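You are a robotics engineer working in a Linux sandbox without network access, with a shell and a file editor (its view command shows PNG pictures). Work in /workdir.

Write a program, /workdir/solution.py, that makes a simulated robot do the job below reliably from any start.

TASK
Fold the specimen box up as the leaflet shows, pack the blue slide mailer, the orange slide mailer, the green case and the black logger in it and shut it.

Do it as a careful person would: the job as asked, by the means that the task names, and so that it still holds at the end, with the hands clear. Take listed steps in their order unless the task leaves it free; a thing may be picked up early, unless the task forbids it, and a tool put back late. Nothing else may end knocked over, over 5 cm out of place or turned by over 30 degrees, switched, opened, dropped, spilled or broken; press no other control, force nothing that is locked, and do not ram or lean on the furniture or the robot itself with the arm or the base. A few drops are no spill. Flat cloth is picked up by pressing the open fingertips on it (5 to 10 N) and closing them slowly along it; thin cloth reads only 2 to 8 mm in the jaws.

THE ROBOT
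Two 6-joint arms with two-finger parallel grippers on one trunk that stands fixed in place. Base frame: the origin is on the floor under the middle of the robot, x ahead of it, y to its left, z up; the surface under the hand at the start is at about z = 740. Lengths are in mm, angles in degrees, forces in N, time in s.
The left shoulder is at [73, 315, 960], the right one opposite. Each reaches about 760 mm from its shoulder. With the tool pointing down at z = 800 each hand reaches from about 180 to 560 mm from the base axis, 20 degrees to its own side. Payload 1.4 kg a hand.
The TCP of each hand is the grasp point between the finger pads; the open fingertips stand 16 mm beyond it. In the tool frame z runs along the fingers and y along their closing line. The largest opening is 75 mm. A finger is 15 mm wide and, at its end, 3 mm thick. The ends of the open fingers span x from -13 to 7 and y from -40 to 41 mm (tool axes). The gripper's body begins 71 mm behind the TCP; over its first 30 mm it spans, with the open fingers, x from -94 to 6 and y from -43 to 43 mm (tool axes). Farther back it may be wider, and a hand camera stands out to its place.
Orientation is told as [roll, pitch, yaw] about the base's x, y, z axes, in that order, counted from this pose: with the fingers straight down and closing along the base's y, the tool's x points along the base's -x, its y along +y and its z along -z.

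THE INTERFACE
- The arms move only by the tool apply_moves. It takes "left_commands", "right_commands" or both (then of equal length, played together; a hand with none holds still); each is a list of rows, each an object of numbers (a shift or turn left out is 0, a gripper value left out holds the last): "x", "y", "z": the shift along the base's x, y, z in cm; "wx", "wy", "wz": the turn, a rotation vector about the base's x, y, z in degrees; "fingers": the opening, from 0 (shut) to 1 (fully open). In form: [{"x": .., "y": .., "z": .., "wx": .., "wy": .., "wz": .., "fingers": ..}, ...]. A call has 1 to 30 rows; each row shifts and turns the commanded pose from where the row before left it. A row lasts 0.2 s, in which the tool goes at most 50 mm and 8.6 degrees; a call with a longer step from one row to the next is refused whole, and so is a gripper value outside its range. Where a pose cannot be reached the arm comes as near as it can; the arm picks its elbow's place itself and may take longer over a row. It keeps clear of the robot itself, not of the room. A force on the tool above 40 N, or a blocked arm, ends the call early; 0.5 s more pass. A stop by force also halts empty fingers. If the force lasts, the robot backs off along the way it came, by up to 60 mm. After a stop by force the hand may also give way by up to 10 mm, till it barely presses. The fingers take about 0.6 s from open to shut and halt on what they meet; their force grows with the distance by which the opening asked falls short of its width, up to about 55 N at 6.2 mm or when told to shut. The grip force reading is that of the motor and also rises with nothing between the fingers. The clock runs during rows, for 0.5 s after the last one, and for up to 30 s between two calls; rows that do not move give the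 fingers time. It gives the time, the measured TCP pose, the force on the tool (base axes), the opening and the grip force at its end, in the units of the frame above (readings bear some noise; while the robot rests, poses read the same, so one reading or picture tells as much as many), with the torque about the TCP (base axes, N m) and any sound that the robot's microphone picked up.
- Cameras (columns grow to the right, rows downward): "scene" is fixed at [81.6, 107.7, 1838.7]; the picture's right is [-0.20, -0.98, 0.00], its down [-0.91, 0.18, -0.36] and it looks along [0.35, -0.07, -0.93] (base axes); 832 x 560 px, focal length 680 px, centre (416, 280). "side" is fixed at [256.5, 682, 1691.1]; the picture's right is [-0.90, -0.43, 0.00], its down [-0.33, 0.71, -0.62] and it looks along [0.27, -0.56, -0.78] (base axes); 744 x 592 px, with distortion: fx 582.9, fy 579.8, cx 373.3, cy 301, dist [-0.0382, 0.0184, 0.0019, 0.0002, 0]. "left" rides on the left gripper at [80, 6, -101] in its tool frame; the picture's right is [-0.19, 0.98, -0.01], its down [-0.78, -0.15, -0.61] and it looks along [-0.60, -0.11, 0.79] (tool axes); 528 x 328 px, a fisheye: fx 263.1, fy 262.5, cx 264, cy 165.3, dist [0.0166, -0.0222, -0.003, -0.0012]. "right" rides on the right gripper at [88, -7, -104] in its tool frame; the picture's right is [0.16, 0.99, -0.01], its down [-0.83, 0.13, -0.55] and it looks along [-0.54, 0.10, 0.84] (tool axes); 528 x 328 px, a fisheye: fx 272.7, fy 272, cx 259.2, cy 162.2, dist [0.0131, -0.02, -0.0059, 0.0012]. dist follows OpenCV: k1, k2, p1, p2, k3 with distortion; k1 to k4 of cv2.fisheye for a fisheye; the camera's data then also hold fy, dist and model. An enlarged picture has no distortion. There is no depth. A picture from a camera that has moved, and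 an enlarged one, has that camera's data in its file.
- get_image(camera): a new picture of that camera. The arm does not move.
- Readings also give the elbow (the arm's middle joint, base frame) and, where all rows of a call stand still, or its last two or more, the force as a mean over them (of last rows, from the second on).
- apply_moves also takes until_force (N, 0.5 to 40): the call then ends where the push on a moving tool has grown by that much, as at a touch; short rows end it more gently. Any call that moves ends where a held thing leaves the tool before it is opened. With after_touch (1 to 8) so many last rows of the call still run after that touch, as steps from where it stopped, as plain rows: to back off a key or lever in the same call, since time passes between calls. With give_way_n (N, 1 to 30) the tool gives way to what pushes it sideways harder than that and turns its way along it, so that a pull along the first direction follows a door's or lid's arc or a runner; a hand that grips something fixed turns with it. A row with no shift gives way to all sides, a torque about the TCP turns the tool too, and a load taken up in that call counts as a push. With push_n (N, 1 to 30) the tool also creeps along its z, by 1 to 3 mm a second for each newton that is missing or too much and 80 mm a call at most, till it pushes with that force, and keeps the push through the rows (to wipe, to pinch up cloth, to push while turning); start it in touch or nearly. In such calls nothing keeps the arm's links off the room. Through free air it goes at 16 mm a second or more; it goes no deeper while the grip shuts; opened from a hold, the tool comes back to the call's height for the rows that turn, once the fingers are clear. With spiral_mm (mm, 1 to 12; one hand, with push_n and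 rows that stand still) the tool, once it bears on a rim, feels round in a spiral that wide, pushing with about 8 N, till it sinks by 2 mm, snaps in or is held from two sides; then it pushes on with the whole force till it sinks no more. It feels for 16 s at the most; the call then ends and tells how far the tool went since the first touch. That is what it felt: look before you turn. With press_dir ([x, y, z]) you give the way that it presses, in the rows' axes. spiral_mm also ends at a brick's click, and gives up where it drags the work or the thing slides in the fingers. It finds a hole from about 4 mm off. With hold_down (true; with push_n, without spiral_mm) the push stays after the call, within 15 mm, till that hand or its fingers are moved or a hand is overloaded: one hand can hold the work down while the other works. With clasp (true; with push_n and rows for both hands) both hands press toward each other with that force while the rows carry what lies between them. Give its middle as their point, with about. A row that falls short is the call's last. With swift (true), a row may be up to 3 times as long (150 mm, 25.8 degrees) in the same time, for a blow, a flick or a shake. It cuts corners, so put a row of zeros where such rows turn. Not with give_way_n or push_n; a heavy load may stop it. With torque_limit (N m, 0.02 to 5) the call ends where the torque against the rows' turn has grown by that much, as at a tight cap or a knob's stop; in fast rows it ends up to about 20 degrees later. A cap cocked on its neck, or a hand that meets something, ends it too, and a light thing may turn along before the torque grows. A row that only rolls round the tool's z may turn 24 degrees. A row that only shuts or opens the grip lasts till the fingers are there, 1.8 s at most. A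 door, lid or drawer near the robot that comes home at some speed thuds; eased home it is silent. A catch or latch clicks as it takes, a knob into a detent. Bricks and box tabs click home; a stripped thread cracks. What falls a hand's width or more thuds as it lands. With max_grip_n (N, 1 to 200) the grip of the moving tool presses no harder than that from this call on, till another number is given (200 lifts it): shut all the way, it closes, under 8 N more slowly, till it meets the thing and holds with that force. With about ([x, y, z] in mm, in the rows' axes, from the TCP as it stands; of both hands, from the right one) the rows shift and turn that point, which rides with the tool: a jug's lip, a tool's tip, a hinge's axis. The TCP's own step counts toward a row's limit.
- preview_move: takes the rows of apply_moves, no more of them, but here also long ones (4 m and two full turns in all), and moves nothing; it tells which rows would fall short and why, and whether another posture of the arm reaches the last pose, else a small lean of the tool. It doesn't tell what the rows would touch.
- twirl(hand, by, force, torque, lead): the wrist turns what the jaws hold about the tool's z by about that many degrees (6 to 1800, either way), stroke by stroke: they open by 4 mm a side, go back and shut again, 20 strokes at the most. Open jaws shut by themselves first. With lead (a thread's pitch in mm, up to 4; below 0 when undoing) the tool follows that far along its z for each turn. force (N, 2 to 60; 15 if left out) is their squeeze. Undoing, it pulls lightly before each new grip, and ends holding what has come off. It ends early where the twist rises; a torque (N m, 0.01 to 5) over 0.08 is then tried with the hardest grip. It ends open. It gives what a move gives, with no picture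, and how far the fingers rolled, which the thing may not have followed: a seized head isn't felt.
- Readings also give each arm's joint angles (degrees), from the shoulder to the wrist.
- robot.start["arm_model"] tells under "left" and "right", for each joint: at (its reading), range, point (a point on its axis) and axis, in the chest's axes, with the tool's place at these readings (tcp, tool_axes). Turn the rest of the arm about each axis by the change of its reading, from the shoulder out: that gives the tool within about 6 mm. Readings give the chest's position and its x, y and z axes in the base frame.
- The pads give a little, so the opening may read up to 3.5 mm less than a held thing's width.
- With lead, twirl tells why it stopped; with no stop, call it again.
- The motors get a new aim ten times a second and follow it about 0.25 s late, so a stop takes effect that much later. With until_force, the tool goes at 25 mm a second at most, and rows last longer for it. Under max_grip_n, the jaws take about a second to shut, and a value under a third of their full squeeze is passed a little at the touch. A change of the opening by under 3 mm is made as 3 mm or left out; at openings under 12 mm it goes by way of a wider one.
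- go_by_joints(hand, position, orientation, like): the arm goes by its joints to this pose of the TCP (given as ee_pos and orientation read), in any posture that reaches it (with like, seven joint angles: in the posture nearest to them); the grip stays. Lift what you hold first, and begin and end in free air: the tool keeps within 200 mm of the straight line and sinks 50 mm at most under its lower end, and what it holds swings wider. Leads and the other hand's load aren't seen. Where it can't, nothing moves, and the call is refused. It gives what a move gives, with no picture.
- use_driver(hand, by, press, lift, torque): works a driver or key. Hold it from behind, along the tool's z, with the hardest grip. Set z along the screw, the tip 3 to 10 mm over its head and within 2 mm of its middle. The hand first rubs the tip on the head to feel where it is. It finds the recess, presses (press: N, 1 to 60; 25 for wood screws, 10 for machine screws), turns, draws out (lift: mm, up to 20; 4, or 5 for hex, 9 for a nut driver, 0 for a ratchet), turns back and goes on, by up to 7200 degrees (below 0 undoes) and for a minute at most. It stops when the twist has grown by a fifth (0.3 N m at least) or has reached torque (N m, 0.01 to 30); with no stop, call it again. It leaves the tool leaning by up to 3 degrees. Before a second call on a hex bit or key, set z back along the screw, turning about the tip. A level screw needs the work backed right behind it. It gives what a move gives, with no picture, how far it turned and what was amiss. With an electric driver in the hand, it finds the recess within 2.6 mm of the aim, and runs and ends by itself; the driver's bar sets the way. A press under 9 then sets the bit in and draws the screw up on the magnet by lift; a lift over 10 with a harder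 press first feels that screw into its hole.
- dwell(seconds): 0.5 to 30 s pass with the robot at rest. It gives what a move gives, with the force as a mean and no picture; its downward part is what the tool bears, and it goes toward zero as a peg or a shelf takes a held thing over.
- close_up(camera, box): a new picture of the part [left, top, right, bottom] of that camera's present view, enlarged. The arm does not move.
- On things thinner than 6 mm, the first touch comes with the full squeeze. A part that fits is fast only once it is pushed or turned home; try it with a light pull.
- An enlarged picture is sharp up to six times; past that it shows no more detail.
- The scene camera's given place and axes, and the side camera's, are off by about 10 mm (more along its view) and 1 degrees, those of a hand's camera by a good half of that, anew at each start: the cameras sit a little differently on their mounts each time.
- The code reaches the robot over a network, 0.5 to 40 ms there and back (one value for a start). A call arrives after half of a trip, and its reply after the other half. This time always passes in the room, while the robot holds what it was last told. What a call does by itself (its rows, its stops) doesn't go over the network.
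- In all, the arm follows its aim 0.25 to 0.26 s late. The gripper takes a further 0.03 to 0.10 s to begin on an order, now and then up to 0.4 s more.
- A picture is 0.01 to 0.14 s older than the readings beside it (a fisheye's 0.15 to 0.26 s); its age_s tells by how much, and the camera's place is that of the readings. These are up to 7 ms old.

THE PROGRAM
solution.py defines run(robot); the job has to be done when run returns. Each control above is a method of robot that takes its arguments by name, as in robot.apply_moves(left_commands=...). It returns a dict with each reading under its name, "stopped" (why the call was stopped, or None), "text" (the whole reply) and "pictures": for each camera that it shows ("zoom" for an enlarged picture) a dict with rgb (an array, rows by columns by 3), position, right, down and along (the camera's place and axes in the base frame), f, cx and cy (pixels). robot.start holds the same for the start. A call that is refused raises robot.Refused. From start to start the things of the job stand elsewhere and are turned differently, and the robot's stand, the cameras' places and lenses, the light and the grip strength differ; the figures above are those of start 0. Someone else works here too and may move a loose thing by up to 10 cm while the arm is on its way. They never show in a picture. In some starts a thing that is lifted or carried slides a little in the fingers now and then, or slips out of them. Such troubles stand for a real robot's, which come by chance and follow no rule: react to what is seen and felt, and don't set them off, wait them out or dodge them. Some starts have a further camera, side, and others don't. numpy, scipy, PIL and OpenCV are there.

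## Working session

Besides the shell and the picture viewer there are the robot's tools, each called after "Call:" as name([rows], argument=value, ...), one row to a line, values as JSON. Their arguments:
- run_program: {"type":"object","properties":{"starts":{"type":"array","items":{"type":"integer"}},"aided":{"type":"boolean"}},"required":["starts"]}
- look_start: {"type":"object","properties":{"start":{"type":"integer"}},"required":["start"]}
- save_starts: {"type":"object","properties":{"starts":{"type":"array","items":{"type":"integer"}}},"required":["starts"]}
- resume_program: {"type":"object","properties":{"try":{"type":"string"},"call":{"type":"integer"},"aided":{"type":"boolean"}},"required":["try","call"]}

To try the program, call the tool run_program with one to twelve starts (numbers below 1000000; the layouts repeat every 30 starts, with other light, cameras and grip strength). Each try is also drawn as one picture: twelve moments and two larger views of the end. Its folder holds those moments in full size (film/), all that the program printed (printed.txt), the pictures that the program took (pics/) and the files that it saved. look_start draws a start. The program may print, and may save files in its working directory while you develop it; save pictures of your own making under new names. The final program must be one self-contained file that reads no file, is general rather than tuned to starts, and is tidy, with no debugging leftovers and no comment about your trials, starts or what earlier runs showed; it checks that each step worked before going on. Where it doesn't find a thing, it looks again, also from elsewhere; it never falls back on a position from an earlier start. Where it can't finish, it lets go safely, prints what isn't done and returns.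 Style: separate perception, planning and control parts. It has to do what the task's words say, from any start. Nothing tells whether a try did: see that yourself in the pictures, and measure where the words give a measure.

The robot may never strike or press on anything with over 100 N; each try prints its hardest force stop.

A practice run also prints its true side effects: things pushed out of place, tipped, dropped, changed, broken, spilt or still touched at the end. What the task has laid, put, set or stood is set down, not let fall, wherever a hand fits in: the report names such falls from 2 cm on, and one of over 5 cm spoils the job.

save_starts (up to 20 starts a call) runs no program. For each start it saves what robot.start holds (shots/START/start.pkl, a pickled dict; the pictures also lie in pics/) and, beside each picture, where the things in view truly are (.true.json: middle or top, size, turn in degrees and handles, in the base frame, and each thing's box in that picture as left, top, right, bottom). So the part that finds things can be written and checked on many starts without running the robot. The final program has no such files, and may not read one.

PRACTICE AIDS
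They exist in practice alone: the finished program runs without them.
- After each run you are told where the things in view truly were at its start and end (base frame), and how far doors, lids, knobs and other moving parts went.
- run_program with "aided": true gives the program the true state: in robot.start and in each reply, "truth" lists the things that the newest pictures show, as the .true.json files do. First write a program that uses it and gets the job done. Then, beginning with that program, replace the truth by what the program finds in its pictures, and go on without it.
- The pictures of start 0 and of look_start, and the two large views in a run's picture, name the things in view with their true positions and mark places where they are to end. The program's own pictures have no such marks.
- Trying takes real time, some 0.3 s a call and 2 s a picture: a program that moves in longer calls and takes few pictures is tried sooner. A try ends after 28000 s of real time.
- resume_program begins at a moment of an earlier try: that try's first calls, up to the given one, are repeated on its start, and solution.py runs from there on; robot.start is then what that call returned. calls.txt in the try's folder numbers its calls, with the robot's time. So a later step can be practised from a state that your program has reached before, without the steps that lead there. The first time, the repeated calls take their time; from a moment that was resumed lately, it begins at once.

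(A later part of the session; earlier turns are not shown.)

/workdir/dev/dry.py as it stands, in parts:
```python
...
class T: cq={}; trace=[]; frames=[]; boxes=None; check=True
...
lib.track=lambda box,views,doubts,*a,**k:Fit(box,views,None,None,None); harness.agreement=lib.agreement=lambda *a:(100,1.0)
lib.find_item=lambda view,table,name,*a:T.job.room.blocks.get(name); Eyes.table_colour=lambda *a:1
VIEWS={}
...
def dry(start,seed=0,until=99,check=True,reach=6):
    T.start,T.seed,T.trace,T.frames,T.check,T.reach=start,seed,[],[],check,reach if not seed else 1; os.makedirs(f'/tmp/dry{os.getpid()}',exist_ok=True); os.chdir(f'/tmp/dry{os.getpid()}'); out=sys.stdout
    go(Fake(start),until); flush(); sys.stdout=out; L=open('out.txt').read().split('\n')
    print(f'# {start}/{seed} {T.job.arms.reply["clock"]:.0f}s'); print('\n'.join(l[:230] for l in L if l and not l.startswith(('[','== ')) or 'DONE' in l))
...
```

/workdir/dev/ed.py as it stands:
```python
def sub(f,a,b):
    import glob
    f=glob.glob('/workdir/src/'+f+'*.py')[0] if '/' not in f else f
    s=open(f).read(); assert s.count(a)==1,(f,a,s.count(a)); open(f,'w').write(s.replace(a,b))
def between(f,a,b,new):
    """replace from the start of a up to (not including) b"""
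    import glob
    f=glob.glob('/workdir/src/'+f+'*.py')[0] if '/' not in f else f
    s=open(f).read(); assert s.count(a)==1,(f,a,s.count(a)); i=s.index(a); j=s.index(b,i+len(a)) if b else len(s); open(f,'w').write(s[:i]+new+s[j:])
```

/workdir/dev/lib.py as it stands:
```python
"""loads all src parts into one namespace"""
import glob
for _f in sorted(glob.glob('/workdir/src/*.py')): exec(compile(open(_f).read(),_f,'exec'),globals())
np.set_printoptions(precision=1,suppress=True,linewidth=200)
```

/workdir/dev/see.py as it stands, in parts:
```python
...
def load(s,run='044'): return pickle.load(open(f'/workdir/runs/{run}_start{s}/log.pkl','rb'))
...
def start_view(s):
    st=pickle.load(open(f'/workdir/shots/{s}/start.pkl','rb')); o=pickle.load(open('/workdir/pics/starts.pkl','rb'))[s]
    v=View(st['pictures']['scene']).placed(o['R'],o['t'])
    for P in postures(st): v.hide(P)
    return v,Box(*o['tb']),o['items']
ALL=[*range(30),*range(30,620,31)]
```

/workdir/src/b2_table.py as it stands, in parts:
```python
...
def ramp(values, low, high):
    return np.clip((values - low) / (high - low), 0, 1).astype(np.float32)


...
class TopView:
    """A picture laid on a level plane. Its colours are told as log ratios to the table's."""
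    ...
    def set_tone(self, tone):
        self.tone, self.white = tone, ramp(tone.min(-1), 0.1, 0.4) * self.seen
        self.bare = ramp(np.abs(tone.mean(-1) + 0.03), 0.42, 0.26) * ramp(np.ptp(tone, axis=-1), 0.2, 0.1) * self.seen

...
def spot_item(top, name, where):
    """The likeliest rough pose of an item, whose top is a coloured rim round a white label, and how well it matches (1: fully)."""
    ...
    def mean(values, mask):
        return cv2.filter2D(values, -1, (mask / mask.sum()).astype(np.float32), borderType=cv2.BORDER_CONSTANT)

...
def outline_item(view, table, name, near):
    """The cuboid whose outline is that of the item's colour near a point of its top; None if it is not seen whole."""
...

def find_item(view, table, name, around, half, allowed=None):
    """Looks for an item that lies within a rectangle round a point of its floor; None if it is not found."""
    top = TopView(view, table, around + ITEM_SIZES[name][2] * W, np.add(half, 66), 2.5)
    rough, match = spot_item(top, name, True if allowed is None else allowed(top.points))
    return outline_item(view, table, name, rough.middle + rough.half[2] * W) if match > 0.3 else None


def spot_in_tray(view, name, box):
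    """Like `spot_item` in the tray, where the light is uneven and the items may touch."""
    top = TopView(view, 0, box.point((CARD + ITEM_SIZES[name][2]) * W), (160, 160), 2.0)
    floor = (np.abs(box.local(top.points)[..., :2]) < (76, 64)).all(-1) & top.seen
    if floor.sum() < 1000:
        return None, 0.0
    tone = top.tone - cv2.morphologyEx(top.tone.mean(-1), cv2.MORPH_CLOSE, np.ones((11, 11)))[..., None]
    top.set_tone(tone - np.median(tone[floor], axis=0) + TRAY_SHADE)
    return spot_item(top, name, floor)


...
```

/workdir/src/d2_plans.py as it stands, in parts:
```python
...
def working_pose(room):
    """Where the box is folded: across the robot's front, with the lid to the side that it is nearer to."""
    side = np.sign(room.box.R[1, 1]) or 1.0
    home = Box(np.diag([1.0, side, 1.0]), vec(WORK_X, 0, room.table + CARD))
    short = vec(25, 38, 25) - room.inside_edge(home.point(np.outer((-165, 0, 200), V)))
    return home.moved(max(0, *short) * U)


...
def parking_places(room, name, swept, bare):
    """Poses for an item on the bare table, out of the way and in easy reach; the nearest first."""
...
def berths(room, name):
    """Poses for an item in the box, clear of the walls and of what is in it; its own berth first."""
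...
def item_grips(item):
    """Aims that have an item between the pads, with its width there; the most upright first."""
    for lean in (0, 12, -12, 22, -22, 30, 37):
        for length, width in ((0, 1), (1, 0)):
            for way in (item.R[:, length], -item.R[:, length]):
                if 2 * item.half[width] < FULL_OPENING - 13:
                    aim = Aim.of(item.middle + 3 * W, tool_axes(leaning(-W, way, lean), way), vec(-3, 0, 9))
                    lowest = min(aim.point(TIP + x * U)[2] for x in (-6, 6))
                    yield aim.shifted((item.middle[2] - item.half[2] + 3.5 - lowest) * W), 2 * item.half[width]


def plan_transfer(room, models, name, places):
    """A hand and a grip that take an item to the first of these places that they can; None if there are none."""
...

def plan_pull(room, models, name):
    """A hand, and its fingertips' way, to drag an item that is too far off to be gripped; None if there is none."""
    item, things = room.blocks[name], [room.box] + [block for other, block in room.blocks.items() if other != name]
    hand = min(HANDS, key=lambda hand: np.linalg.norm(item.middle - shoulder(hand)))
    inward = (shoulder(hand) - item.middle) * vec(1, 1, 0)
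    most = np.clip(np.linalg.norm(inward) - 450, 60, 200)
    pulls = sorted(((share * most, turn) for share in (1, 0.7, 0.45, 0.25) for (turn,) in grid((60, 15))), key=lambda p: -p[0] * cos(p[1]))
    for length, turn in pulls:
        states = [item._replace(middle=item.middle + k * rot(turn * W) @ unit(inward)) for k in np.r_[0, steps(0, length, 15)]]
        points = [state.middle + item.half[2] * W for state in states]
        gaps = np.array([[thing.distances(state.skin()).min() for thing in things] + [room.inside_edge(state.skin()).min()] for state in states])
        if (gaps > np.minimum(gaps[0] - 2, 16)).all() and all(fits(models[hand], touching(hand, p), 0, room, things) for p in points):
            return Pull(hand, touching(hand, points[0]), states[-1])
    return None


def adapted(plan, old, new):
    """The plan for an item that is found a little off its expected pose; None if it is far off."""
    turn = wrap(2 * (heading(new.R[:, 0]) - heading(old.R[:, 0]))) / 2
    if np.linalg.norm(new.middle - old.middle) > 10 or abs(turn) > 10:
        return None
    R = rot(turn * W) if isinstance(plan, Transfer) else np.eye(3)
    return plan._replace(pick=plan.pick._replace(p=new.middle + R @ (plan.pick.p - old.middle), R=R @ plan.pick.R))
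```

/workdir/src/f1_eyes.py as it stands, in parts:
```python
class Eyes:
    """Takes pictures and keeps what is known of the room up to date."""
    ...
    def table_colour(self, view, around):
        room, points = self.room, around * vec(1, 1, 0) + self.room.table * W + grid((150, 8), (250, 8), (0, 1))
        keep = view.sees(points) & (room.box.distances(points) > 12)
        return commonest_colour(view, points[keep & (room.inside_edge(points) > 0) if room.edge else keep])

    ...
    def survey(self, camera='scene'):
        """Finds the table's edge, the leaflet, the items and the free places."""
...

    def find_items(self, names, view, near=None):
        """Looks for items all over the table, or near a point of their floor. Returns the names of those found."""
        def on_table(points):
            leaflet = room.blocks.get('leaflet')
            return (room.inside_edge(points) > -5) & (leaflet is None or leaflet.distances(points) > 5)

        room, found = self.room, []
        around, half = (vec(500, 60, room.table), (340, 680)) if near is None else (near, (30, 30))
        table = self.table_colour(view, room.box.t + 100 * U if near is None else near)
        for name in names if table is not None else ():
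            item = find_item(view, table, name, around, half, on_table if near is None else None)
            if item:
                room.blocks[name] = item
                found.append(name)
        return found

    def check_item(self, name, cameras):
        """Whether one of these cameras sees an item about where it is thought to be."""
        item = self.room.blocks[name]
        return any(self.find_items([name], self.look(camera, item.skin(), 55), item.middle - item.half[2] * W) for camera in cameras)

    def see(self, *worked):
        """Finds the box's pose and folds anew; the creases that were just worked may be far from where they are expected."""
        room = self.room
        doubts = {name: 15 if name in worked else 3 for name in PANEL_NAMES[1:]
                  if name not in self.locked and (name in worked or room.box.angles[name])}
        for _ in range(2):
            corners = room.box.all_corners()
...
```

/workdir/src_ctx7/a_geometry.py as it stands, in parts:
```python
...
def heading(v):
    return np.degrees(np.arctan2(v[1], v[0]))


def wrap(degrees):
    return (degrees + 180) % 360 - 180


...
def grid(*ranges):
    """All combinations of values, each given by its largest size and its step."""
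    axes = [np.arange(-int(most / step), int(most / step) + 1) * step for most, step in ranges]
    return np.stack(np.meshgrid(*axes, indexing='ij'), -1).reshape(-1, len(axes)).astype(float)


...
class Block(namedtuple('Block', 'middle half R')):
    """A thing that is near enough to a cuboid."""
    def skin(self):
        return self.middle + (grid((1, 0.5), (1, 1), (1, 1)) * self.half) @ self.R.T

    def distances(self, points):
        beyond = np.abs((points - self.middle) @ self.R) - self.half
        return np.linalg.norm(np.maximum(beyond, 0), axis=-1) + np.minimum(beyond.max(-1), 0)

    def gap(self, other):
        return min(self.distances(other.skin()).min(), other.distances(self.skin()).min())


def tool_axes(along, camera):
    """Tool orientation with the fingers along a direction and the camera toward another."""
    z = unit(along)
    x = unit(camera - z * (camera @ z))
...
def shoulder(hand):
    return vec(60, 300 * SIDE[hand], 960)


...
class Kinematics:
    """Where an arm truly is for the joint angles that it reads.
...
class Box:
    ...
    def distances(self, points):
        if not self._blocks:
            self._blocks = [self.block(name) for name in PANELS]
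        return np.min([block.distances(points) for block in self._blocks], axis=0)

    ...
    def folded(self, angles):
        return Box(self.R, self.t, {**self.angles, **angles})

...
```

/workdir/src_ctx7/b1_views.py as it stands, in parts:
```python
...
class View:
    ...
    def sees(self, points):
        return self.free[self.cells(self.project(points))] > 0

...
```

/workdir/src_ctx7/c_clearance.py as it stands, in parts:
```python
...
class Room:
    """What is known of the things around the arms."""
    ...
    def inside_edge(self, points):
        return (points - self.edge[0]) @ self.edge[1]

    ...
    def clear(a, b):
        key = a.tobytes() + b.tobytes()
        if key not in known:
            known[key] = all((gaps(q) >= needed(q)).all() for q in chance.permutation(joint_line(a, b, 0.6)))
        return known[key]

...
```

```bash
cd /workdir/dev; cat > /tmp/e1.py <<'EOF'
from ed import *
between('b2','def find_item(','def spot_in_tray','''def find_item(view, table, name, around, half, allowed=None):
    """Looks for an item that lies within a rectangle round a point of its floor; None if it is not found."""
    top = TopView(view, table, around + ITEM_SIZES[name][2] * W, np.add(half, 66), 2.5)
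    shade = cv2.medianBlur((255 * ramp(top.tone.mean(-1), 0, -0.3)).astype(np.uint8), 41) * (0.3 / 255)
    top.set_tone(top.tone + shade[..., None])
    where = top.seen if allowed is None else allowed(top.points)
    for _ in range(3):
        rough, match = spot_item(top, name, where)
        item = outline_item(view, table, name, rough.middle + rough.half[2] * W) if match > 0.3 else None
        if item or match <= 0.3:
            return item
        where = where & (rough.distances(top.points) > 15)
    return None


''')
between('f1','    def find_items(','    def check_item','''    def find_items(self, names, view, near=None):
        """Looks for items on all the table, or near a point of their floor, and in the tray. Returns the names of those found."""
        def on_table(points):
            leaflet = room.blocks.get('leaflet')
            return (room.inside_edge(points) > -5) & (leaflet is None or leaflet.distances(points) > 5)

        room, found = self.room, []
        around, half = (vec(500, 60, room.table), (340, 680)) if near is None else (near, (30, 30))
        table = self.table_colour(view, room.box.t + 100 * U if near is None else near)
        for name in names:
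            item = None if table is None else find_item(view, table, name, around, half, on_table if near is None else None)
            item = item or self.find_in_tray(name, view)
            if item:
                room.blocks[name] = item
                found.append(name)
        return found

    def find_in_tray(self, name, view):
        """An item's pose in the finished tray, or None. The match is rough, so an expected pose that agrees with it is kept."""
        rough, match = spot_in_tray(view, name, self.room.box) if self.locked else (None, 0)
        if match < 0.28:
            return None
        expected = self.room.blocks.get(name, rough)
        shift, turn = expected.way_to(rough)
        return expected if np.linalg.norm(shift) < 6 and abs(turn) < 14 else rough

''')
sub('a_','''        return min(self.distances(other.skin()).min(), other.distances(self.skin()).min())
''','''        return min(self.distances(other.skin()).min(), other.distances(self.skin()).min())

    def way_to(self, other):
        """The shift and the least level turn that lay this block on another."""
        return other.middle - self.middle, wrap(2 * (heading(other.R[:, 0]) - heading(self.R[:, 0]))) / 2
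''')
sub('d2','''    turn = wrap(2 * (heading(new.R[:, 0]) - heading(old.R[:, 0]))) / 2
    if np.linalg.norm(new.middle - old.middle) > 10 or abs(turn) > 10:''','''    shift, turn = old.way_to(new)
    if np.linalg.norm(shift) > 10 or abs(turn) > 10:''')
sub('/workdir/dev/dry.py',"lib.find_item=lambda","lib.spot_in_tray=lambda *a:(None,0); lib.find_item=lambda")
EOF
python3 - < /tmp/e1.py
cat > t33.py <<'EOF'
from see import *
S=pickle.load(open('/workdir/pics/survey.pkl','rb')); N=0; M=[]
import lib
real=lib.spot_item
def spy(top,name,where):
    r=real(top,name,where); M.append((name,r[0].middle,r[1])); return r
lib.spot_item=spy; T={n:[] for n in ITEM_SIZES}
for s in ALL:
    v,b,items=start_view(s); room=Room(); room.box=b; room.table=b.t[2]-1.5; room.edge=S[s]['edge']; l=Block(*S[s]['leaflet']); R=l.R@rot(25*V)
    room.blocks['leaflet']=Block(l.middle-l.R@(l.half*(1,0,1))+R@(l.half*(1,0,1)),l.half,R)
    e=Eyes.__new__(Eyes); e.room=room; e.locked=set(); M.clear(); e.find_items(ITEM_SIZES,v)
    for n in ITEM_SIZES:
        o=room.blocks.get(n)
        if n not in items:
            if o: print(s,n,'not in truth but found',o.middle.round())
            continue
        c=vec(*items[n]['centre']); vis=v.sees(c+grid((35,10),(35,10),(0,1))).mean(); N+=1
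        if o is None or np.linalg.norm(o.middle-c)>6: print(s,n,f'vis {vis:.2f}',c.round(),o and (o.middle-c).round())
        else: T[n]+=[round(float(m),2) for k,p,m in M if k==n and np.linalg.norm(p-c)<30][:1]
print(N,{n:sorted(t)[:5] for n,t in T.items()})
EOF
python3 t33.py
```

```text
3 blue slide mailer vis 0.63 [421. 572. 742.] None
4 blue slide mailer vis 0.00 [403. 386. 745.] None
4 orange slide mailer vis 0.61 [571. 452. 745.] None
5 blue slide mailer vis 0.82 [657. 305. 746.] None
5 orange slide mailer vis 0.00 [435. 378. 746.] None
5 green case vis 0.71 [325. 123. 746.] None
8 orange slide mailer vis 0.65 [339. 383. 753.] None
11 blue slide mailer vis 0.33 [317. 250. 748.] None
11 orange slide mailer vis 0.29 [612. 321. 748.] None
11 green case vis 0.00 [357. 334. 748.] None
13 blue slide mailer vis 0.55 [364. 549. 740.] None
13 orange slide mailer vis 0.00 [560. 381. 740.] None
13 green case vis 0.35 [318. 353. 740.] None
15 black logger vis 0.98 [349. 258. 752.] None
16 orange slide mailer vis 0.00 [389. 246. 746.] None
17 blue slide mailer vis 0.02 [402. 417. 759.] None
17 green case vis 0.71 [535. 298. 758.] None
18 orange slide mailer vis 0.86 [485. 451. 746.] None
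20 green case vis 0.24 [318. 368. 746.] None
21 blue slide mailer vis 0.06 [219. 503. 744.] None
21 orange slide mailer vis 0.57 [372. 519. 744.] None
22 black logger vis 0.31 [ 464. -250.  752.] None
23 blue slide mailer vis 0.86 [294. 415. 740.] None
24 green case vis 0.47 [ 306. -284.  751.] None
26 green case vis 0.47 [492. 387. 755.] None
28 black logger vis 0.78 [435. 299. 739.] None
29 blue slide mailer vis 0.76 [455. 601. 759.] None
29 orange slide mailer vis 0.59 [300. 365. 759.] None
29 green case vis 0.04 [335. -74. 759.] None
123 green case vis 0.27 [ 413. -144.  743.] None
154 black logger vis 0.24 [ 399. -261.  744.] None
185 green case vis 0.00 [325. 123. 746.] None
309 orange slide mailer vis 1.00 [613. 506. 741.] None
309 black logger vis 0.78 [480. 394. 741.] None
371 orange slide mailer vis 0.57 [612. 321. 748.] None
371 green case vis 0.86 [357. 334. 748.] None
402 blue slide mailer vis 0.00 [ 399. -141.  743.] None
433 blue slide mailer vis 0.55 [364. 549. 740.] None
433 orange slide mailer vis 0.37 [560. 381. 740.] None
433 green case vis 0.47 [318. 353. 740.] None
495 orange slide mailer vis 0.27 [480. 414. 752.] None
526 orange slide mailer vis 0.00 [389. 246. 746.] None
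526 green case vis 0.31 [454. 337. 746.] None
557 blue slide mailer vis 0.47 [402. 417. 759.] None
557 green case vis 0.86 [535. 298. 758.] None
588 blue slide mailer vis 0.94 [351. 521. 746.] None
588 green case vis 0.55 [ 448. -242.  746.] None
619 orange slide mailer vis 0.04 [397. 505. 754.] None
200 {'blue slide mailer': [0.6, 0.6, 0.61, 0.62, 0.64], 'orange slide mailer': [0.5, 0.51, 0.56, 0.57, 0.61], 'green case': [0.74, 0.81, 0.81, 0.83, 0.84], 'black logger': [0.56, 0.6, 0.65, 0.66, 0.68]}
```

```bash
cd /workdir/dev; cat > /tmp/e1.py <<'EOF'
from ed import *
between('d2','def plan_pull(','    for length, turn in pulls','''def plan_pull(room, models, name):
    """A hand, and its fingertips' way, to drag an item to where it can be gripped; None if there is none."""
    item, things = room.blocks[name], [room.box] + [block for other, block in room.blocks.items() if other != name]
    hand = min(HANDS, key=lambda hand: np.linalg.norm(item.middle - shoulder(hand)))
    inward = (vec(max(440, room.edge[0][0] + 110), 340 * SIDE[hand], 0) - item.middle) * vec(1, 1, 0)
    most = np.clip(np.linalg.norm(inward) - 60, 60, 200)
    pulls = sorted(((share * most, turn) for share in (1, 0.7, 0.45, 0.25) for (turn,) in grid((75, 15))), key=lambda p: -p[0] * cos(p[1]))
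''')
sub('d2','for lean in (0, 12, -12, 22, -22, 30, 37):','for lean in (0, 12, -12, 22, -22, 30, 37, -30):')
EOF
python3 - < /tmp/e1.py
cat > t34.py <<'EOF'
from see import *
import time
O=pickle.load(open('/workdir/pics/starts.pkl','rb'))
P=np.array([t['centre'][:2] for s in O for t in O[s]['items'].values()]); print(P.min(0),P.max(0))
r=np.minimum(np.linalg.norm(P-(60,300),axis=1),np.linalg.norm(P-(60,-300),axis=1)); print(np.sort(np.unique(r.round()))[[0,1,2,3,-6,-5,-4,-3,-2,-1]])
rng=np.random.default_rng(0); t0=time.time(); n=0; C={'direct':0,'park':0,'pull':0,'none':0}
S=pickle.load(open('/workdir/pics/survey.pkl','rb'))
for s in range(30):
  for moved in (0,1):
    room=Room(); b=Box(*O[s]['tb']); room.table=b.t[2]-1.5; room.edge=S[s]['edge']; l=Block(*S[s]['leaflet']); R=l.R@rot(25*V)
    room.blocks['leaflet']=Block(l.middle-l.R@(l.half*(1,0,1))+R@(l.half*(1,0,1)),l.half,R); room.box=Box(b.R*vec(np.sign(b.R[1,1]),1,1),b.t)
    room.box=working_pose(room).folded({**LOCKED,'near back ear':90,'far back ear':90,'back':30,'near wing':90,'far wing':90})
    room.box=room.box.moved(max(0,98-room.inside_edge(room.box.t))*U)
    models={h:Kinematics(h,Kinematics.DOUBTS*rng.normal(size=18)) for h in HANDS}; bare=vec(450,80,room.table)+grid((250,15),(560,15),(0,1))
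    for name,t in {**O.get(s*31+30,O[s])['items'],**O[s]['items']}.items():
        B=Block(vec(*t['centre'][:2],room.table+t['size'][2]/2)+moved*rot(rng.uniform(0,360)*W)@U*rng.uniform(40,100),vec(*t['size'])/2,rot((t['yaw']+moved*rng.uniform(-30,30))*W))
        if room.box.distances(B.skin()).min()<45 or room.inside_edge(B.skin()).min()<0 or room.blocks['leaflet'].distances(B.skin()).min()<5: continue
        room.blocks[name]=B
        k='direct' if plan_transfer(room,models,name,berths(room,name)[:6]) else 'park' if plan_transfer(room,models,name,parking_places(room,name,[room.box],bare)) else 'pull' if plan_pull(room,models,name) else 'none'
        C[k]+=1
        if k=='none' or k=='pull' and not moved: print(s,moved,k,name,B.middle.round(),round(heading(B.R[:,0])),'leaflet',room.blocks['leaflet'].distances(B.skin()).min().round())
        del room.blocks[name]
print(C,time.time()-t0)
EOF
python3 t34.py
```

```text
[ 219. -439.] [735. 601.]
[190. 247. 249. 255. 627. 633. 645. 661. 677. 687.]
2 0 pull orange slide mailer [644. 323. 742.] 130 leaflet 181.0
2 0 pull green case [ 719. -351.  741.] -70 leaflet 79.0
2 0 pull black logger [735. 429. 740.] -14 leaflet 281.0
3 0 pull orange slide mailer [615. 538. 742.] 150 leaflet 129.0
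4 0 pull orange slide mailer [571. 452. 746.] 108 leaflet 262.0
4 0 none black logger [ 399. -261.  744.] -50 leaflet 395.0
5 0 pull blue slide mailer [657. 305. 746.] 134 leaflet 167.0
7 0 none orange slide mailer [ 390. -275.  744.] 88 leaflet 264.0
10 0 none green case [ 502. -290.  744.] -5 leaflet 329.0
10 0 pull black logger [701. 517. 742.] -123 leaflet 171.0
10 1 none green case [ 429. -234.  744.] -8 leaflet 370.0
10 1 none black logger [765. 582. 742.] -104 leaflet 224.0
14 0 pull blue slide mailer [703. 249. 740.] 71 leaflet 150.0
14 1 none black logger [ 599. -299.  739.] -12 leaflet 167.0
15 0 pull green case [ 639. -274.  752.] 55 leaflet 63.0
15 1 none green case [ 611. -227.  752.] 79 leaflet 56.0
16 0 none orange slide mailer [389. 246. 746.] -158 leaflet 296.0
17 1 none orange slide mailer [ 402. -280.  758.] 120 leaflet 274.0
18 0 none green case [ 447. -242.  746.] -8 leaflet 247.0
22 0 none black logger [ 464. -250.  752.] 179 leaflet 314.0
24 0 pull blue slide mailer [662. 308. 751.] 91 leaflet 67.0
26 0 none orange slide mailer [ 611. -309.  755.] 143 leaflet 228.0
27 0 none green case [ 400. -279.  744.] 169 leaflet 274.0
27 0 pull black logger [630. 163. 743.] -153 leaflet 22.0
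28 0 pull blue slide mailer [650. 287. 740.] -75 leaflet 163.0
28 0 pull green case [ 646. -380.  740.] 147 leaflet 149.0
{'direct': 160, 'park': 14, 'pull': 24, 'none': 13} 40.984047412872314
```

```bash
cd /workdir; sed -n 1,250p src/b1_views.py; cat dev/t25.py
```

```text
# ======================================================================================
# Perception: pictures, and the box's edges in them
# ======================================================================================

DIRECTIONS = 16                                 # edge directions that are told apart
FULL_CONTRAST = 0.09                            # step in log brightness per pixel that counts as a sure edge


class View:
    """A picture and the camera that took it."""

    def __init__(self, picture):
        self.R = rot(turn_of(np.stack([picture['right'], picture['down'], picture['along']], 1)))
        self.t = np.array(picture['position'], float)
        self.focal = vec(picture['f'], picture.get('fy', picture['f']))
        self.centre = vec(picture['cx'], picture['cy']) - 0.5
        self.fisheye = picture['dist'] if picture.get('model') == 'fisheye' else None
        self.rgb = np.asarray(picture['rgb'], np.float32)
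        self.light = cv2.GaussianBlur(np.log(self.rgb @ np.float32([0.2, 0.4, 0.4]) + 25), (0, 0), 0.8)
        self.free = np.pad(np.ones(np.subtract(self.light.shape, 6), np.uint8), 3)      # 0 where nothing is seen
        self._edge_maps = {}

    def placed(self, R, t):
        view = copy.copy(self)
        view.R, view.t = R, t
        return view

    def nudged(self, turn, shift=0.0, about=None):
        about, R = self.t if about is None else about, rot(turn)
        return self.placed(R @ self.R, about + R @ (self.t - about) + shift)

    def project(self, points):
        local = (points - self.t) @ self.R
        if self.fisheye is None:
            return local[..., :2] / np.maximum(local[..., 2:], 1) * self.focal + self.centre
        radius = np.hypot(local[..., :1], local[..., 1:2]) + 1e-9
        angle = np.minimum(np.arctan2(radius, local[..., 2:]), 1.45)
        bent = angle * np.polyval([*self.fisheye[::-1], 1], angle ** 2)
        return local[..., :2] / radius * bent * self.focal + self.centre

    def scale(self, points):
        """Pixels per mm."""
        return self.focal[0] / np.linalg.norm(points - self.t, axis=-1)

    def cells(self, pixels):
        """Rows and columns; what lies outside the picture falls on its rim."""
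        rows, columns = self.free.shape
        return (np.clip(pixels[..., 1] + 0.5, 0, rows - 1).astype(int), np.clip(pixels[..., 0] + 0.5, 0, columns - 1).astype(int))

    def sees(self, points):
        return self.free[self.cells(self.project(points))] > 0

    def hide(self, posture):
        """Blanks out an arm."""
        centres, radii = posture.balls(whole=True)
        ahead = (centres - self.t) @ self.R[:, 2] > np.maximum(0.3 * np.linalg.norm(centres - self.t, axis=1), 1.6 * radii + 12)
        centres, radii = centres[ahead], radii[ahead]
        margin = 7 if self.fisheye is None else 4
        for (x, y), radius in zip(self.project(centres), (radii + margin) * self.scale(centres)):
            cv2.circle(self.free, (int(x), int(y)), int(radius) + 1, 0, -1)
        for finger in np.split(posture.fingers, 2):
            if ((finger - self.t) @ self.R[:, 2]).min() > 30:
                cv2.fillConvexPoly(self.free, cv2.convexHull(self.project(finger).astype(np.int32)), 0)

    def colours(self, points):
        """The colours at a grid of points."""
        pixels = self.project(points).astype(np.float32)
        return cv2.remap(self.rgb, pixels[..., 0], pixels[..., 1], cv2.INTER_LINEAR)

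    def edge_maps(self, slack):
        """For each direction, how sure it is that an edge with its dark side on the right runs within `slack` pixels."""
        slack = max(1, int(round(slack)))
        if slack not in self._edge_maps:
            gx, gy = (cv2.Sobel(self.light, cv2.CV_32F, *order, scale=1 / 8 / FULL_CONTRAST) * self.free for order in ((1, 0), (0, 1)))
            maps = []
            for angle in np.arange(DIRECTIONS) * 360 / DIRECTIONS:
                c, s = float(cos(angle)), float(sin(angle))
                fall = s * gx - c * gy
                sure = np.clip(np.abs(fall) - 1.5 * np.abs(c * gx + s * gy) - 0.1, 0, 1) * np.where(fall > 0, 1, 0.5).astype(np.float32)
                maps.append(cv2.blur(cv2.dilate(sure, np.ones((slack | 1,) * 2, np.uint8)), (slack + 1 | 1,) * 2))
            self._edge_maps[slack] = np.array(maps)
        return self._edge_maps[slack]

    def support(self, points, tangents, slack):
        """How well edges in these places (the last but one axis runs over them) agree with the picture."""
        if not points.shape[-2]:
            return np.zeros(points.shape[:-2])
        pixels = self.project(points)
        run = self.project(points + tangents) - pixels
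        direction = np.rint(np.arctan2(run[..., 1], run[..., 0]) * (DIRECTIONS / 2 / np.pi)).astype(int) % DIRECTIONS
        cells = self.cells(pixels)
        return ((self.edge_maps(slack)[(direction, *cells)] - 0.25) * self.free[cells]).sum(-1)


def sample_edges(spacing=5.0):
    """Points along all cuts and creases: panel, flat point, way out of the panel, and crease (-1 for a cut)."""
    samples = []
    for index, (name, panel) in enumerate(PANELS.items()):
        sense = np.sign(cv2.contourArea(panel.outline.astype(np.float32), oriented=True))
        loops = [(panel.outline, sense)] + [(slot, s) for slot, s in zip(SLOTS, (1, -1)) if name == 'base']
        joined = [other for other in PANELS if PANELS[other].parent == name or other == name != 'base']
        for loop, sense in loops:
            for a, b in zip(loop, np.roll(loop, -1, 0)):
                length = np.linalg.norm(b - a)
                out = sense * cross(vec(*b - a, 0), W) / length
                for k in np.linspace(2.5, length - 2.5, int(length / spacing)) / length:
                    point = vec(*a + k * (b - a), 0)
                    creases = [PANEL_NAMES.index(other) for other in joined
                               if abs((point - PANELS[other].hinge) @ PANELS[other].out) < 0.3]
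                    samples.append((index, point, out, creases[0] if creases else -1))
    return [np.array(column) for column in zip(*samples)]


PANEL_NAMES = list(PANELS)
PANEL_LOW, PANEL_HIGH = (np.array([pick(panel.outline, 0) for panel in PANELS.values()]) for pick in (np.min, np.max))
EDGE_PANEL, EDGE_POINT, EDGE_OUT, EDGE_CREASE = sample_edges()


class Edges:
    """The edges of the box that a view shows. Their tangents have the darker side on the right."""

    def __init__(self, box, view):
        R, t = box.frames()
        eyes = np.einsum('kji,kj->ki', R, view.t - t)                   # the camera in each panel's flat coordinates
        ray = eyes[EDGE_PANEL] - EDGE_POINT
        ray /= np.linalg.norm(ray, axis=1, keepdims=True)
        face = np.where(ray[:, 2:] > 0, 1, -1)
        bend = np.where(EDGE_CREASE < 0, 0, np.array(list(box.angles.values()))[EDGE_CREASE])
        corner = EDGE_POINT + face * CARD * (W - np.tan(np.radians(np.clip(bend, -90, 90) / 2))[:, None] * EDGE_OUT)
        shows = (EDGE_CREASE < 0) | (np.abs(bend) > 25)
        end_on = (EDGE_CREASE < 0) & ((ray * EDGE_OUT).sum(1) > 0.75)   # both rims of these cuts show
        run = np.linalg.det(box.R) * face * np.cross(W, EDGE_OUT)
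        self.panel = np.r_[EDGE_PANEL[shows], EDGE_PANEL[end_on]]
        self.flat = np.r_[corner[shows], (EDGE_POINT - face * CARD * W)[end_on]]
        points = self.points(box)
        keep = view.sees(points)
        local = (points[None, keep] - t[:, None]) @ R
        share = local[..., 2] / (local[..., 2] - eyes[:, None, 2] + 1e-9)
        hit = local[..., :2] + share[..., None] * (eyes[:, None, :2] - local[..., :2])
        inside = ((hit > PANEL_LOW[:, None] + 0.5) & (hit < PANEL_HIGH[:, None] - 0.5)).all(-1)
        own = np.arange(len(R))[:, None] == self.panel[keep]
        keep[keep] = ~(inside & (share > 0) & (share < 1) & ~own).any(0)
        self.panel, self.flat = self.panel[keep], self.flat[keep]
        self.where = points[keep]
        self.tangents = np.einsum('nij,nj->ni', R[self.panel], np.r_[run[shows], -run[end_on]][keep])

    def points(self, box):
        R, t = box.frames()
        return np.einsum('nij,nj->ni', R[self.panel], self.flat) + t[self.panel]

    def match(self, view, reach):
        """Looks across every edge, up to `reach` mm, for the likeliest step in brightness."""
        pixels, scale = view.project(self.where), view.scale(self.where)
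        run = view.project(self.where + self.tangents) - pixels
        self.normals = run[:, ::-1] * (-1, 1) / (np.linalg.norm(run, axis=1, keepdims=True) + 1e-9)
        span = np.clip(reach * scale, 1.5, 30)[:, None]
        offsets = np.arange(-np.ceil(span.max(initial=1)) - 1, np.ceil(span.max(initial=1)) + 1.1, 0.5)
        line = pixels[:, None] + offsets[:, None] * self.normals[:, None]
        light = map_coordinates(view.light, [line[..., 1], line[..., 0]], order=1, mode='nearest')
        fall = (light[:, :-2] - light[:, 2:]) / FULL_CONTRAST
        step = np.abs(np.diff(np.exp(light), axis=1))
        step = step[:, 1:] + step[:, :-1]
        before, here, after, offsets = step[:, :-2], step[:, 1:-1], step[:, 2:], offsets[2:-2]
        sure = (np.sqrt(np.minimum(np.abs(fall), 2)) * np.where(fall > 0, 1, 0.5) * (np.abs(fall) > 0.2))[:, 1:-1]
        sure *= (here > before) & (here >= after) & (view.free[view.cells(line[:, 2:-2])] > 0) & (np.abs(offsets) <= span)
        best = np.arange(len(sure)), np.argmax(sure * (1 - 0.5 * (offsets / span) ** 2), axis=1)
        between = 0.25 * (before - after)[best] / np.minimum((before - 2 * here + after)[best], -1e-6)
        self.found = pixels + (offsets[best[1]] + np.clip(between, -0.5, 0.5))[:, None] * self.normals
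        self.sure, self.noise = np.minimum(sure[best], 1), np.hypot(0.35, 0.3 * scale)
        self.spread = np.maximum(span[:, 0] / 5 / self.noise, 1.2)
        return self

    def misses(self, box, view):
        """Distances to the matched steps, in units of their noise."""
        return ((view.project(self.points(box)) - self.found) * self.normals).sum(1) / self.noise


Fit = namedtuple('Fit', 'box views edges agree information')


def fit_edges(model, doubts, reaches):
    """Lays the box's edges on those of the pictures.

    `model` makes the box and the views from unknowns that are expected within `doubts` of zero.
    """
    x, doubts = np.zeros(len(doubts)), np.asarray(doubts, float)
    for reach in reaches:
        box, views = model(x)
        edges = [Edges(box, view).match(view, reach) for view in views]

        def misses(values):
            state, cameras = model(values)
            return np.concatenate([e.misses(state, view) for e, view in zip(edges, cameras)])

        sure, spread = (np.concatenate([getattr(e, name) for e in edges]) for name in ('sure', 'spread'))
        miss = misses(x)
        slopes = np.stack([(misses(x + 0.02 * step) - miss) / 0.02 for step in np.eye(len(x))], 1)
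        step = np.zeros(len(x))
        for width in (4, 2, 1, 1, 1, 1):
            weights = 0.1 * sure / (1 + ((miss + slopes @ step) / (width * spread)) ** 2) ** 1.5
            information = slopes.T @ (slopes * weights[:, None])
            step = -np.linalg.solve(information + np.diag(doubts ** -2), slopes.T @ (weights * miss) + x / doubts ** 2)
        x += step
    return Fit(*model(x), edges, sure * (np.abs(misses(x)) < 2.5), information)


def search_pose(box, views, shift, turn, step):
    """The pose on the table, within a shift and a turn of the given one, that the pictures support best."""
    shifts = grid((shift, step), (shift, step), (0, 1))
    seen = [Edges(box, view) for view in views]
    radius = max(np.linalg.norm(e.where - box.t, axis=1).max(initial=100) for e in seen)
    best, most = box, -np.inf
    for (angle,) in grid((turn, np.degrees(1.4 * step / radius))):
        R, support = rot(angle * W), 0
        for view, e in zip(views, seen):
            some = slice(None, None, 1 + len(e.where) * len(shifts) // 150000)
            points = (e.where[some] - box.t) @ R.T + box.t + shifts[:, None]
            support = support + some.step * view.support(points, e.tangents[some] @ R.T, 1.5 * step * view.scale(box.t))
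        if support.max() > most:
            best, most = box.moved(shifts[support.argmax()], angle * W), support.max()
    return best, most


def locate_camera(view, box, turn, shift):
    """The true pose of a camera that sees the box, if it is within about a turn and a shift of the given one."""
    edges = Edges(box, view)
    if turn > 1.5:
        turns = grid(*[(turn, 1.5)] * 3)
        undo = np.array([rot(t) for t in turns])
        support = view.support((edges.where - view.t)[::3] @ undo + view.t, edges.tangents[::3] @ undo, 0.04 * view.focal[0])
        view = view.nudged(turns[support.argmax()])
    return fit_edges(lambda x: (box, [view.nudged(x[:3], x[3:], box.t)]), [turn] * 3 + [shift] * 3, (16, 16, 10, 10, 6, 4, 2.5))


def branch(name):
    """A panel and all that hang on it."""
    return [name] + [other for child in PANELS if PANELS[child].parent == name for other in branch(child)]


def search_fold(box, views, seen, name, span):
    """The angle of one crease, within a span of the given one, that the pictures support best."""
    panel, turns = PANELS[name], grid((span, 1.5))[:, 0]
    hinge, axis = box.point(panel.hinge, name), cross(box.way(panel.out, name), box.way(W, name))
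    swings = np.array([rot(turn * axis).T for turn in turns])
    support = -3 * (turns / span) ** 2
    for view, e in zip(views, seen):
        some = np.isin(e.panel, [PANEL_NAMES.index(other) for other in branch(name)])
        points = (e.points(box)[some] - hinge) @ swings + hinge
        support += view.support(points, e.tangents[some] @ swings, 3 * view.scale(box.t))
    return box.folded({name: box.angles[name] + turns[support.argmax()]})
from harness import *
from see import overlay, sheet
def load_see(f):
    d=pickle.load(open(f,'rb')); d['views']=[unpack_view(v) for v in d['views']]; d['box']=Box(*d['box']); return d
if __name__=='__main__':
    d=load_see(sys.argv[1]); fit=track(d['box'],d['views'],d['doubts']); k=0; ims=[]
    print({SHORT(n):(round(a),d['A'].get(n)) for n,a in fit.box.angles.items()})
    for v,e in zip(fit.views,fit.edges):
        P=v.project(fit.box.all_corners()); lo=np.maximum(P.min(0)-10,0).astype(int); hi=(P.max(0)+10).astype(int)
        im=np.clip(v.rgb[lo[1]:hi[1],lo[0]:hi[0],::-1],0,255).astype(np.uint8); z=760/max(im.shape[:2]); im=cv2.resize(im,None,fx=z,fy=z,interpolation=cv2.INTER_CUBIC)
        for p,a in zip(v.project(e.points(fit.box)),fit.agree[k:]): cv2.circle(im,tuple((((p-lo+.5)*z-.5)*8).astype(int)),10,(0,255,0) if a>.3 else (0,0,255),-1,cv2.LINE_AA,3)
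        k+=len(e.panel); ims.append(np.pad(im,((0,770-im.shape[0]),(0,0),(0,0))))
    cv2.imwrite('/workdir/pics/m.png',np.hstack(ims))
```

```bash
cd /workdir; dev/o 051 8 | tail -42; ls runs/051_start8/see*
```

```text
== 10 pack the black logger: call 420 (1215s real)
[427|920s|p149] gripped: |l e[0 -2 -1] F[1 0 0] g32
   [429] ['stopped in row 4 (left hand): the held thing left the tool; the commanded pose is now the measured one']
Trying to pack the black logger: a move ended early: stopped in row 4 (left hand): the held thing left the tool; the commanded pose is now the measured one.
[432|924s|p150] trouble: |l e[0 0 0] F[0 1 0] g0
[441|935s|p153] see: 1476/0.66 v3 back=35 fbe=91? fw=92 nbe=89 nw=89
[449|950s|p156] gripped: |l e[0 -2 -2] F[0 0 0] g32
[454|958s|p157] set down: |l e[-5 -1 -3] F[0 0 1] g32
[461|963s|p161] see: 1761/0.59 v3
== 11 pack the blue slide mailer: call 461 (1263s real)
[468|975s|p164] gripped: |l e[-2 2 -2] F[0 0 0] g32
[473|985s|p165] set down: |l e[-4 0 -4] F[0 1 -1] g32
[484|997s|p172] see: 2151/0.51 v3
== 12 pack the orange slide mailer: call 484 (1296s real)
[491|1010s|p175] gripped: |l e[-2 -1 -1] F[1 -1 1] g32
[496|1018s|p176] set down: |l e[-3 -2 -3] F[-1 0 0] g32
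[507|1030s|p183] see: 2150/0.50 v3
== 13 fold in the flap: call 507 (1327s real)
[515|1047s|p186] see: 1504/0.67 v3
[520|1059s|p187] lid [0 0 0]: lid=7 flap=5 |l e[0 1 1] F[-1 1 0] g9 |r e[0 2 2] F[0 0 1] g2
[526|1065s|p188] lid [4 1 -6]: lid=58 flap=0 |l e[0 0 1] F[0 1 2] g9 |r e[3 3 -6] F[-2 -1 3] g2
[528|1066s|p189] lid [4 1 -6]: lid=63 |l e[0 0 1] F[1 2 0] g9 |r e[3 3 -2] F[-2 -1 4] g2
[531|1068s|p190] lid [1 0 -4]: lid=79 |l e[1 1 0] F[1 2 0] g9 |r e[2 3 -3] F[-1 -1 2] g2
[533|1070s|p191] lid [1 0 -4]: off[3 1] 0 lid=89 |l e[1 1 0] F[2 1 0] g9 |r e[2 2 1] F[-1 -1 3] g2
[539|1085s|p192] eased: lid=54 |l e[0 0 1] F[0 1 1] g9 |r e[1 0 -2] F[0 0 0] g2
[542|1091s|p193] flap: lid=50 flap=87 |l e[1 -1 0] F[-1 0 -2] g9 |r e[0 5 -1] F[0 1 1] g2
[551|1109s|p194] flap done: off[3 -2] 1 back=29 flap=41
[554|1109s|p197] see: 1171/0.58 v3 moved [4 -2] 1 back=29 lid=49 flap=44 fw=87!92
== 14 shut the lid: call 554 (1465s real)
[557|1109s|p200] see: 1169/0.60 v3 back=29 lid=49 flap=44 fw=87!92
[566|1125s|p201] lowering [0.1 -4.3 0 ]: back=88 lid=56 |l e[-2 1 -4] F[0 0 0] g0 |r e[0 1 -1] F[0 0 0] g22
[569|1128s|p202] lowering [0.1 -2.8 0 ]: back=84 lid=65 |l e[-2 0 -4] F[1 1 0] g0 |r e[-3 0 -6] F[1 -1 0] g70
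[573|1132s|p203] lowering [0 -1 0]: lid=74 |l e[-2 0 -4] F[-1 2 -1] g0 |r e[-3 0 -4] F[0 -2 0] g67
[578|1134s|p206] see: 954/0.53 v3 ERR [1 -8] 0.1 tilt 0 moved [0 -7] 0 back=95!85 lid=64!74 flap=42
[583|1141s|p207] pushing [0 -0.8 0 ]: off[-1 6] 0 lid=70 flap=83 |l e[1 0 0] F[0 4 -1] g24 |r e[-6 0 -3] F[0 -4 3] g67
[587|1144s|p208] flap in [0 2.4 0 ]: off[0 9] 0 flap=105 |l e[1 2 -1] F[0 2 -1] g24 |r e[-5 3 1] F[0 -2 2] g67
[589|1146s|p209] dipped: off[-1 6] 0 back=86 lid=76 flap=101 |l e[0 6 -1] F[0 2 0] g24 |r e[-5 2 0] F[-1 -2 2] g67
[592|1149s|p210] alone: off[1 4] 0 flap=99 |l e[2 5 -3] F[1 1 1] g24 |r e[2 0 1] F[0 0 -1] g67
[597|1159s|p211] pressed 5: off[1 4] 0 lid=84 |l e[2 5 -3] F[0 1 -4] g24 |r e[-2 -1 4] F[-2 -1 11] g0
[599|1162s|p212] free: off[0 16] 1 lid=95 flap=85 |l e[5 2 1] F[0 0 1] g24 |r e[-9 -7 -15] F[0 0 7] g0
[607|1202s|p215] see: 865/0.63 v3 moved [0 16] 0 back=86 lid=97? flap=87
== DONE
runs/051_start8/see0084.pkl
runs/051_start8/see0106.pkl
runs/051_start8/see0123.pkl
runs/051_start8/see0140.pkl
runs/051_start8/see0157.pkl
runs/051_start8/see0185.pkl
runs/051_start8/see0206.pkl
runs/051_start8/see0211.pkl
runs/051_start8/see0223.pkl
runs/051_start8/see0238.pkl
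runs/051_start8/see0243.pkl
runs/051_start8/see0255.pkl
runs/051_start8/see0270.pkl
runs/051_start8/see0295.pkl
runs/051_start8/see0329.pkl
runs/051_start8/see0344.pkl
runs/051_start8/see0351.pkl
runs/051_start8/see0367.pkl
runs/051_start8/see0371.pkl
runs/051_start8/see0387.pkl
runs/051_start8/see0394.pkl
runs/051_start8/see0420.pkl
runs/051_start8/see0441.pkl
runs/051_start8/see0461.pkl
runs/051_start8/see0484.pkl
runs/051_start8/see0507.pkl
runs/051_start8/see0515.pkl
runs/051_start8/see0554.pkl
runs/051_start8/see0557.pkl
runs/051_start8/see0578.pkl
runs/051_start8/see0607.pkl
```

```bash
cd /workdir; sed -n 250,313p src/b1_views.py; cd dev; python3 t25.py ../runs/051_start8/see0578.pkl
```

```text
    return box.folded({name: box.angles[name] + turns[support.argmax()]})


def search_any_fold(box, views, name):
    """Like `search_fold`, for a crease of which nothing is known."""
    def support(state):
        return sum(view.support(e.where, e.tangents, 4.5 * view.scale(box.t)) for view in views for e in [Edges(state, view)])

    best = max((box.folded({name: angle}) for angle in range(-8, 122, 4)), key=support)
    return best if support(best) > support(box) + 3 else box


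def fit_box(box, views, doubts):
    """Fits the pose and the doubted angles. The first view is trusted; the others may be a little off."""
    def model(x):
        angles, nudges = x[6:6 + len(doubts)], x[6 + len(doubts):].reshape(-1, 6)
        state = box.moved(x[:3], x[3:6]).folded({name: box.angles[name] + a for name, a in zip(doubts, angles)})
        return state, views[:1] + [view.nudged(n[:3], n[3:]) for view, n in zip(views[1:], nudges)]

    return fit_edges(model, [4, 4, 0.4, 0.3, 0.3, 2, *doubts.values()] + [0.4, 0.4, 0.4, 1.5, 1.5, 1.5] * len(views[1:]), (6, 4, 3, 2))


def agreement(fit, names=PANELS):
    """How many points on the edges of these panels are in sight, and what share of them was found."""
    some = np.isin(np.concatenate([e.panel for e in fit.edges]), [PANEL_NAMES.index(name) for name in names])
    return some.sum(), fit.agree[some].sum() / max(some.sum(), 1)


def track(box, views, doubts):
    """The state of the box near an expected one; `doubts` tells how far each angle may be off."""
    box = search_pose(box, views[:1], 15, 5, 2.5)[0]
    seen = [Edges(box, view) for view in views]
    for name in 2 * [name for name in doubts if doubts[name] > 3]:
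        box = search_fold(box, views, seen, name, 2 * doubts[name])
    fit = fit_box(box, views, doubts)
    lost = [name for name in doubts for count, share in [agreement(fit, [name])] if doubts[name] > 3 and count > 8 and share < 0.25]
    box = fit.box
    for name in lost:
        box = search_any_fold(box, fit.views, name)
    return fit if box is fit.box else fit_box(box, views, doubts)


Sighting = namedtuple('Sighting', 'hand read told found')       # a hand camera's view as told, and as found from the box


def calibrate(box, sightings):
    """The errors of both arms, and the shift and turn that bring the box to where it truly is."""
    doubts = np.r_[20, 20, 20, 1.5, Kinematics.DOUBTS, Kinematics.DOUBTS]

    def unpack(x):
        x = x * doubts
        return {hand: Kinematics(hand, errors) for hand, errors in zip(HANDS, np.split(x[4:], 2))}, x[:3], x[3] * W

    def misses(x):
        models, shift, turn = unpack(x)
        rows = []
        for hand, read, told, found in sightings:
            R, t = models[hand].camera(read, told)
            found, ahead = found.nudged(turn, shift, box.t), np.linalg.norm(box.t - found.t) * 0.6 * W
            rows += [(found.t + found.R @ ahead - t - R @ ahead) / 0.5, turn_of(found.R @ R.T) / 0.12]
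        rows = np.concatenate(rows)
        return np.r_[3 * np.arcsinh(rows / 3), x]

    return unpack(least_squares(misses, np.zeros(len(doubts)), ftol=1e-3).x)
{'base': (0, None), 'front': (90, 89.5), 'ridge': (83, 79.9), 'inner': (100, 99.1), 'back': (95, 85.4), 'lid': (64, 73.9), 'flap': (42, 41.3), 'fs': (89, None), 'ffe': (90, 89.6), 'fbe': (91, 89.2), 'fw': (92, None), 'ns': (89, None), 'nfe': (90, 89.6), 'nbe': (91, 89.2), 'nw': (89, None)}
```

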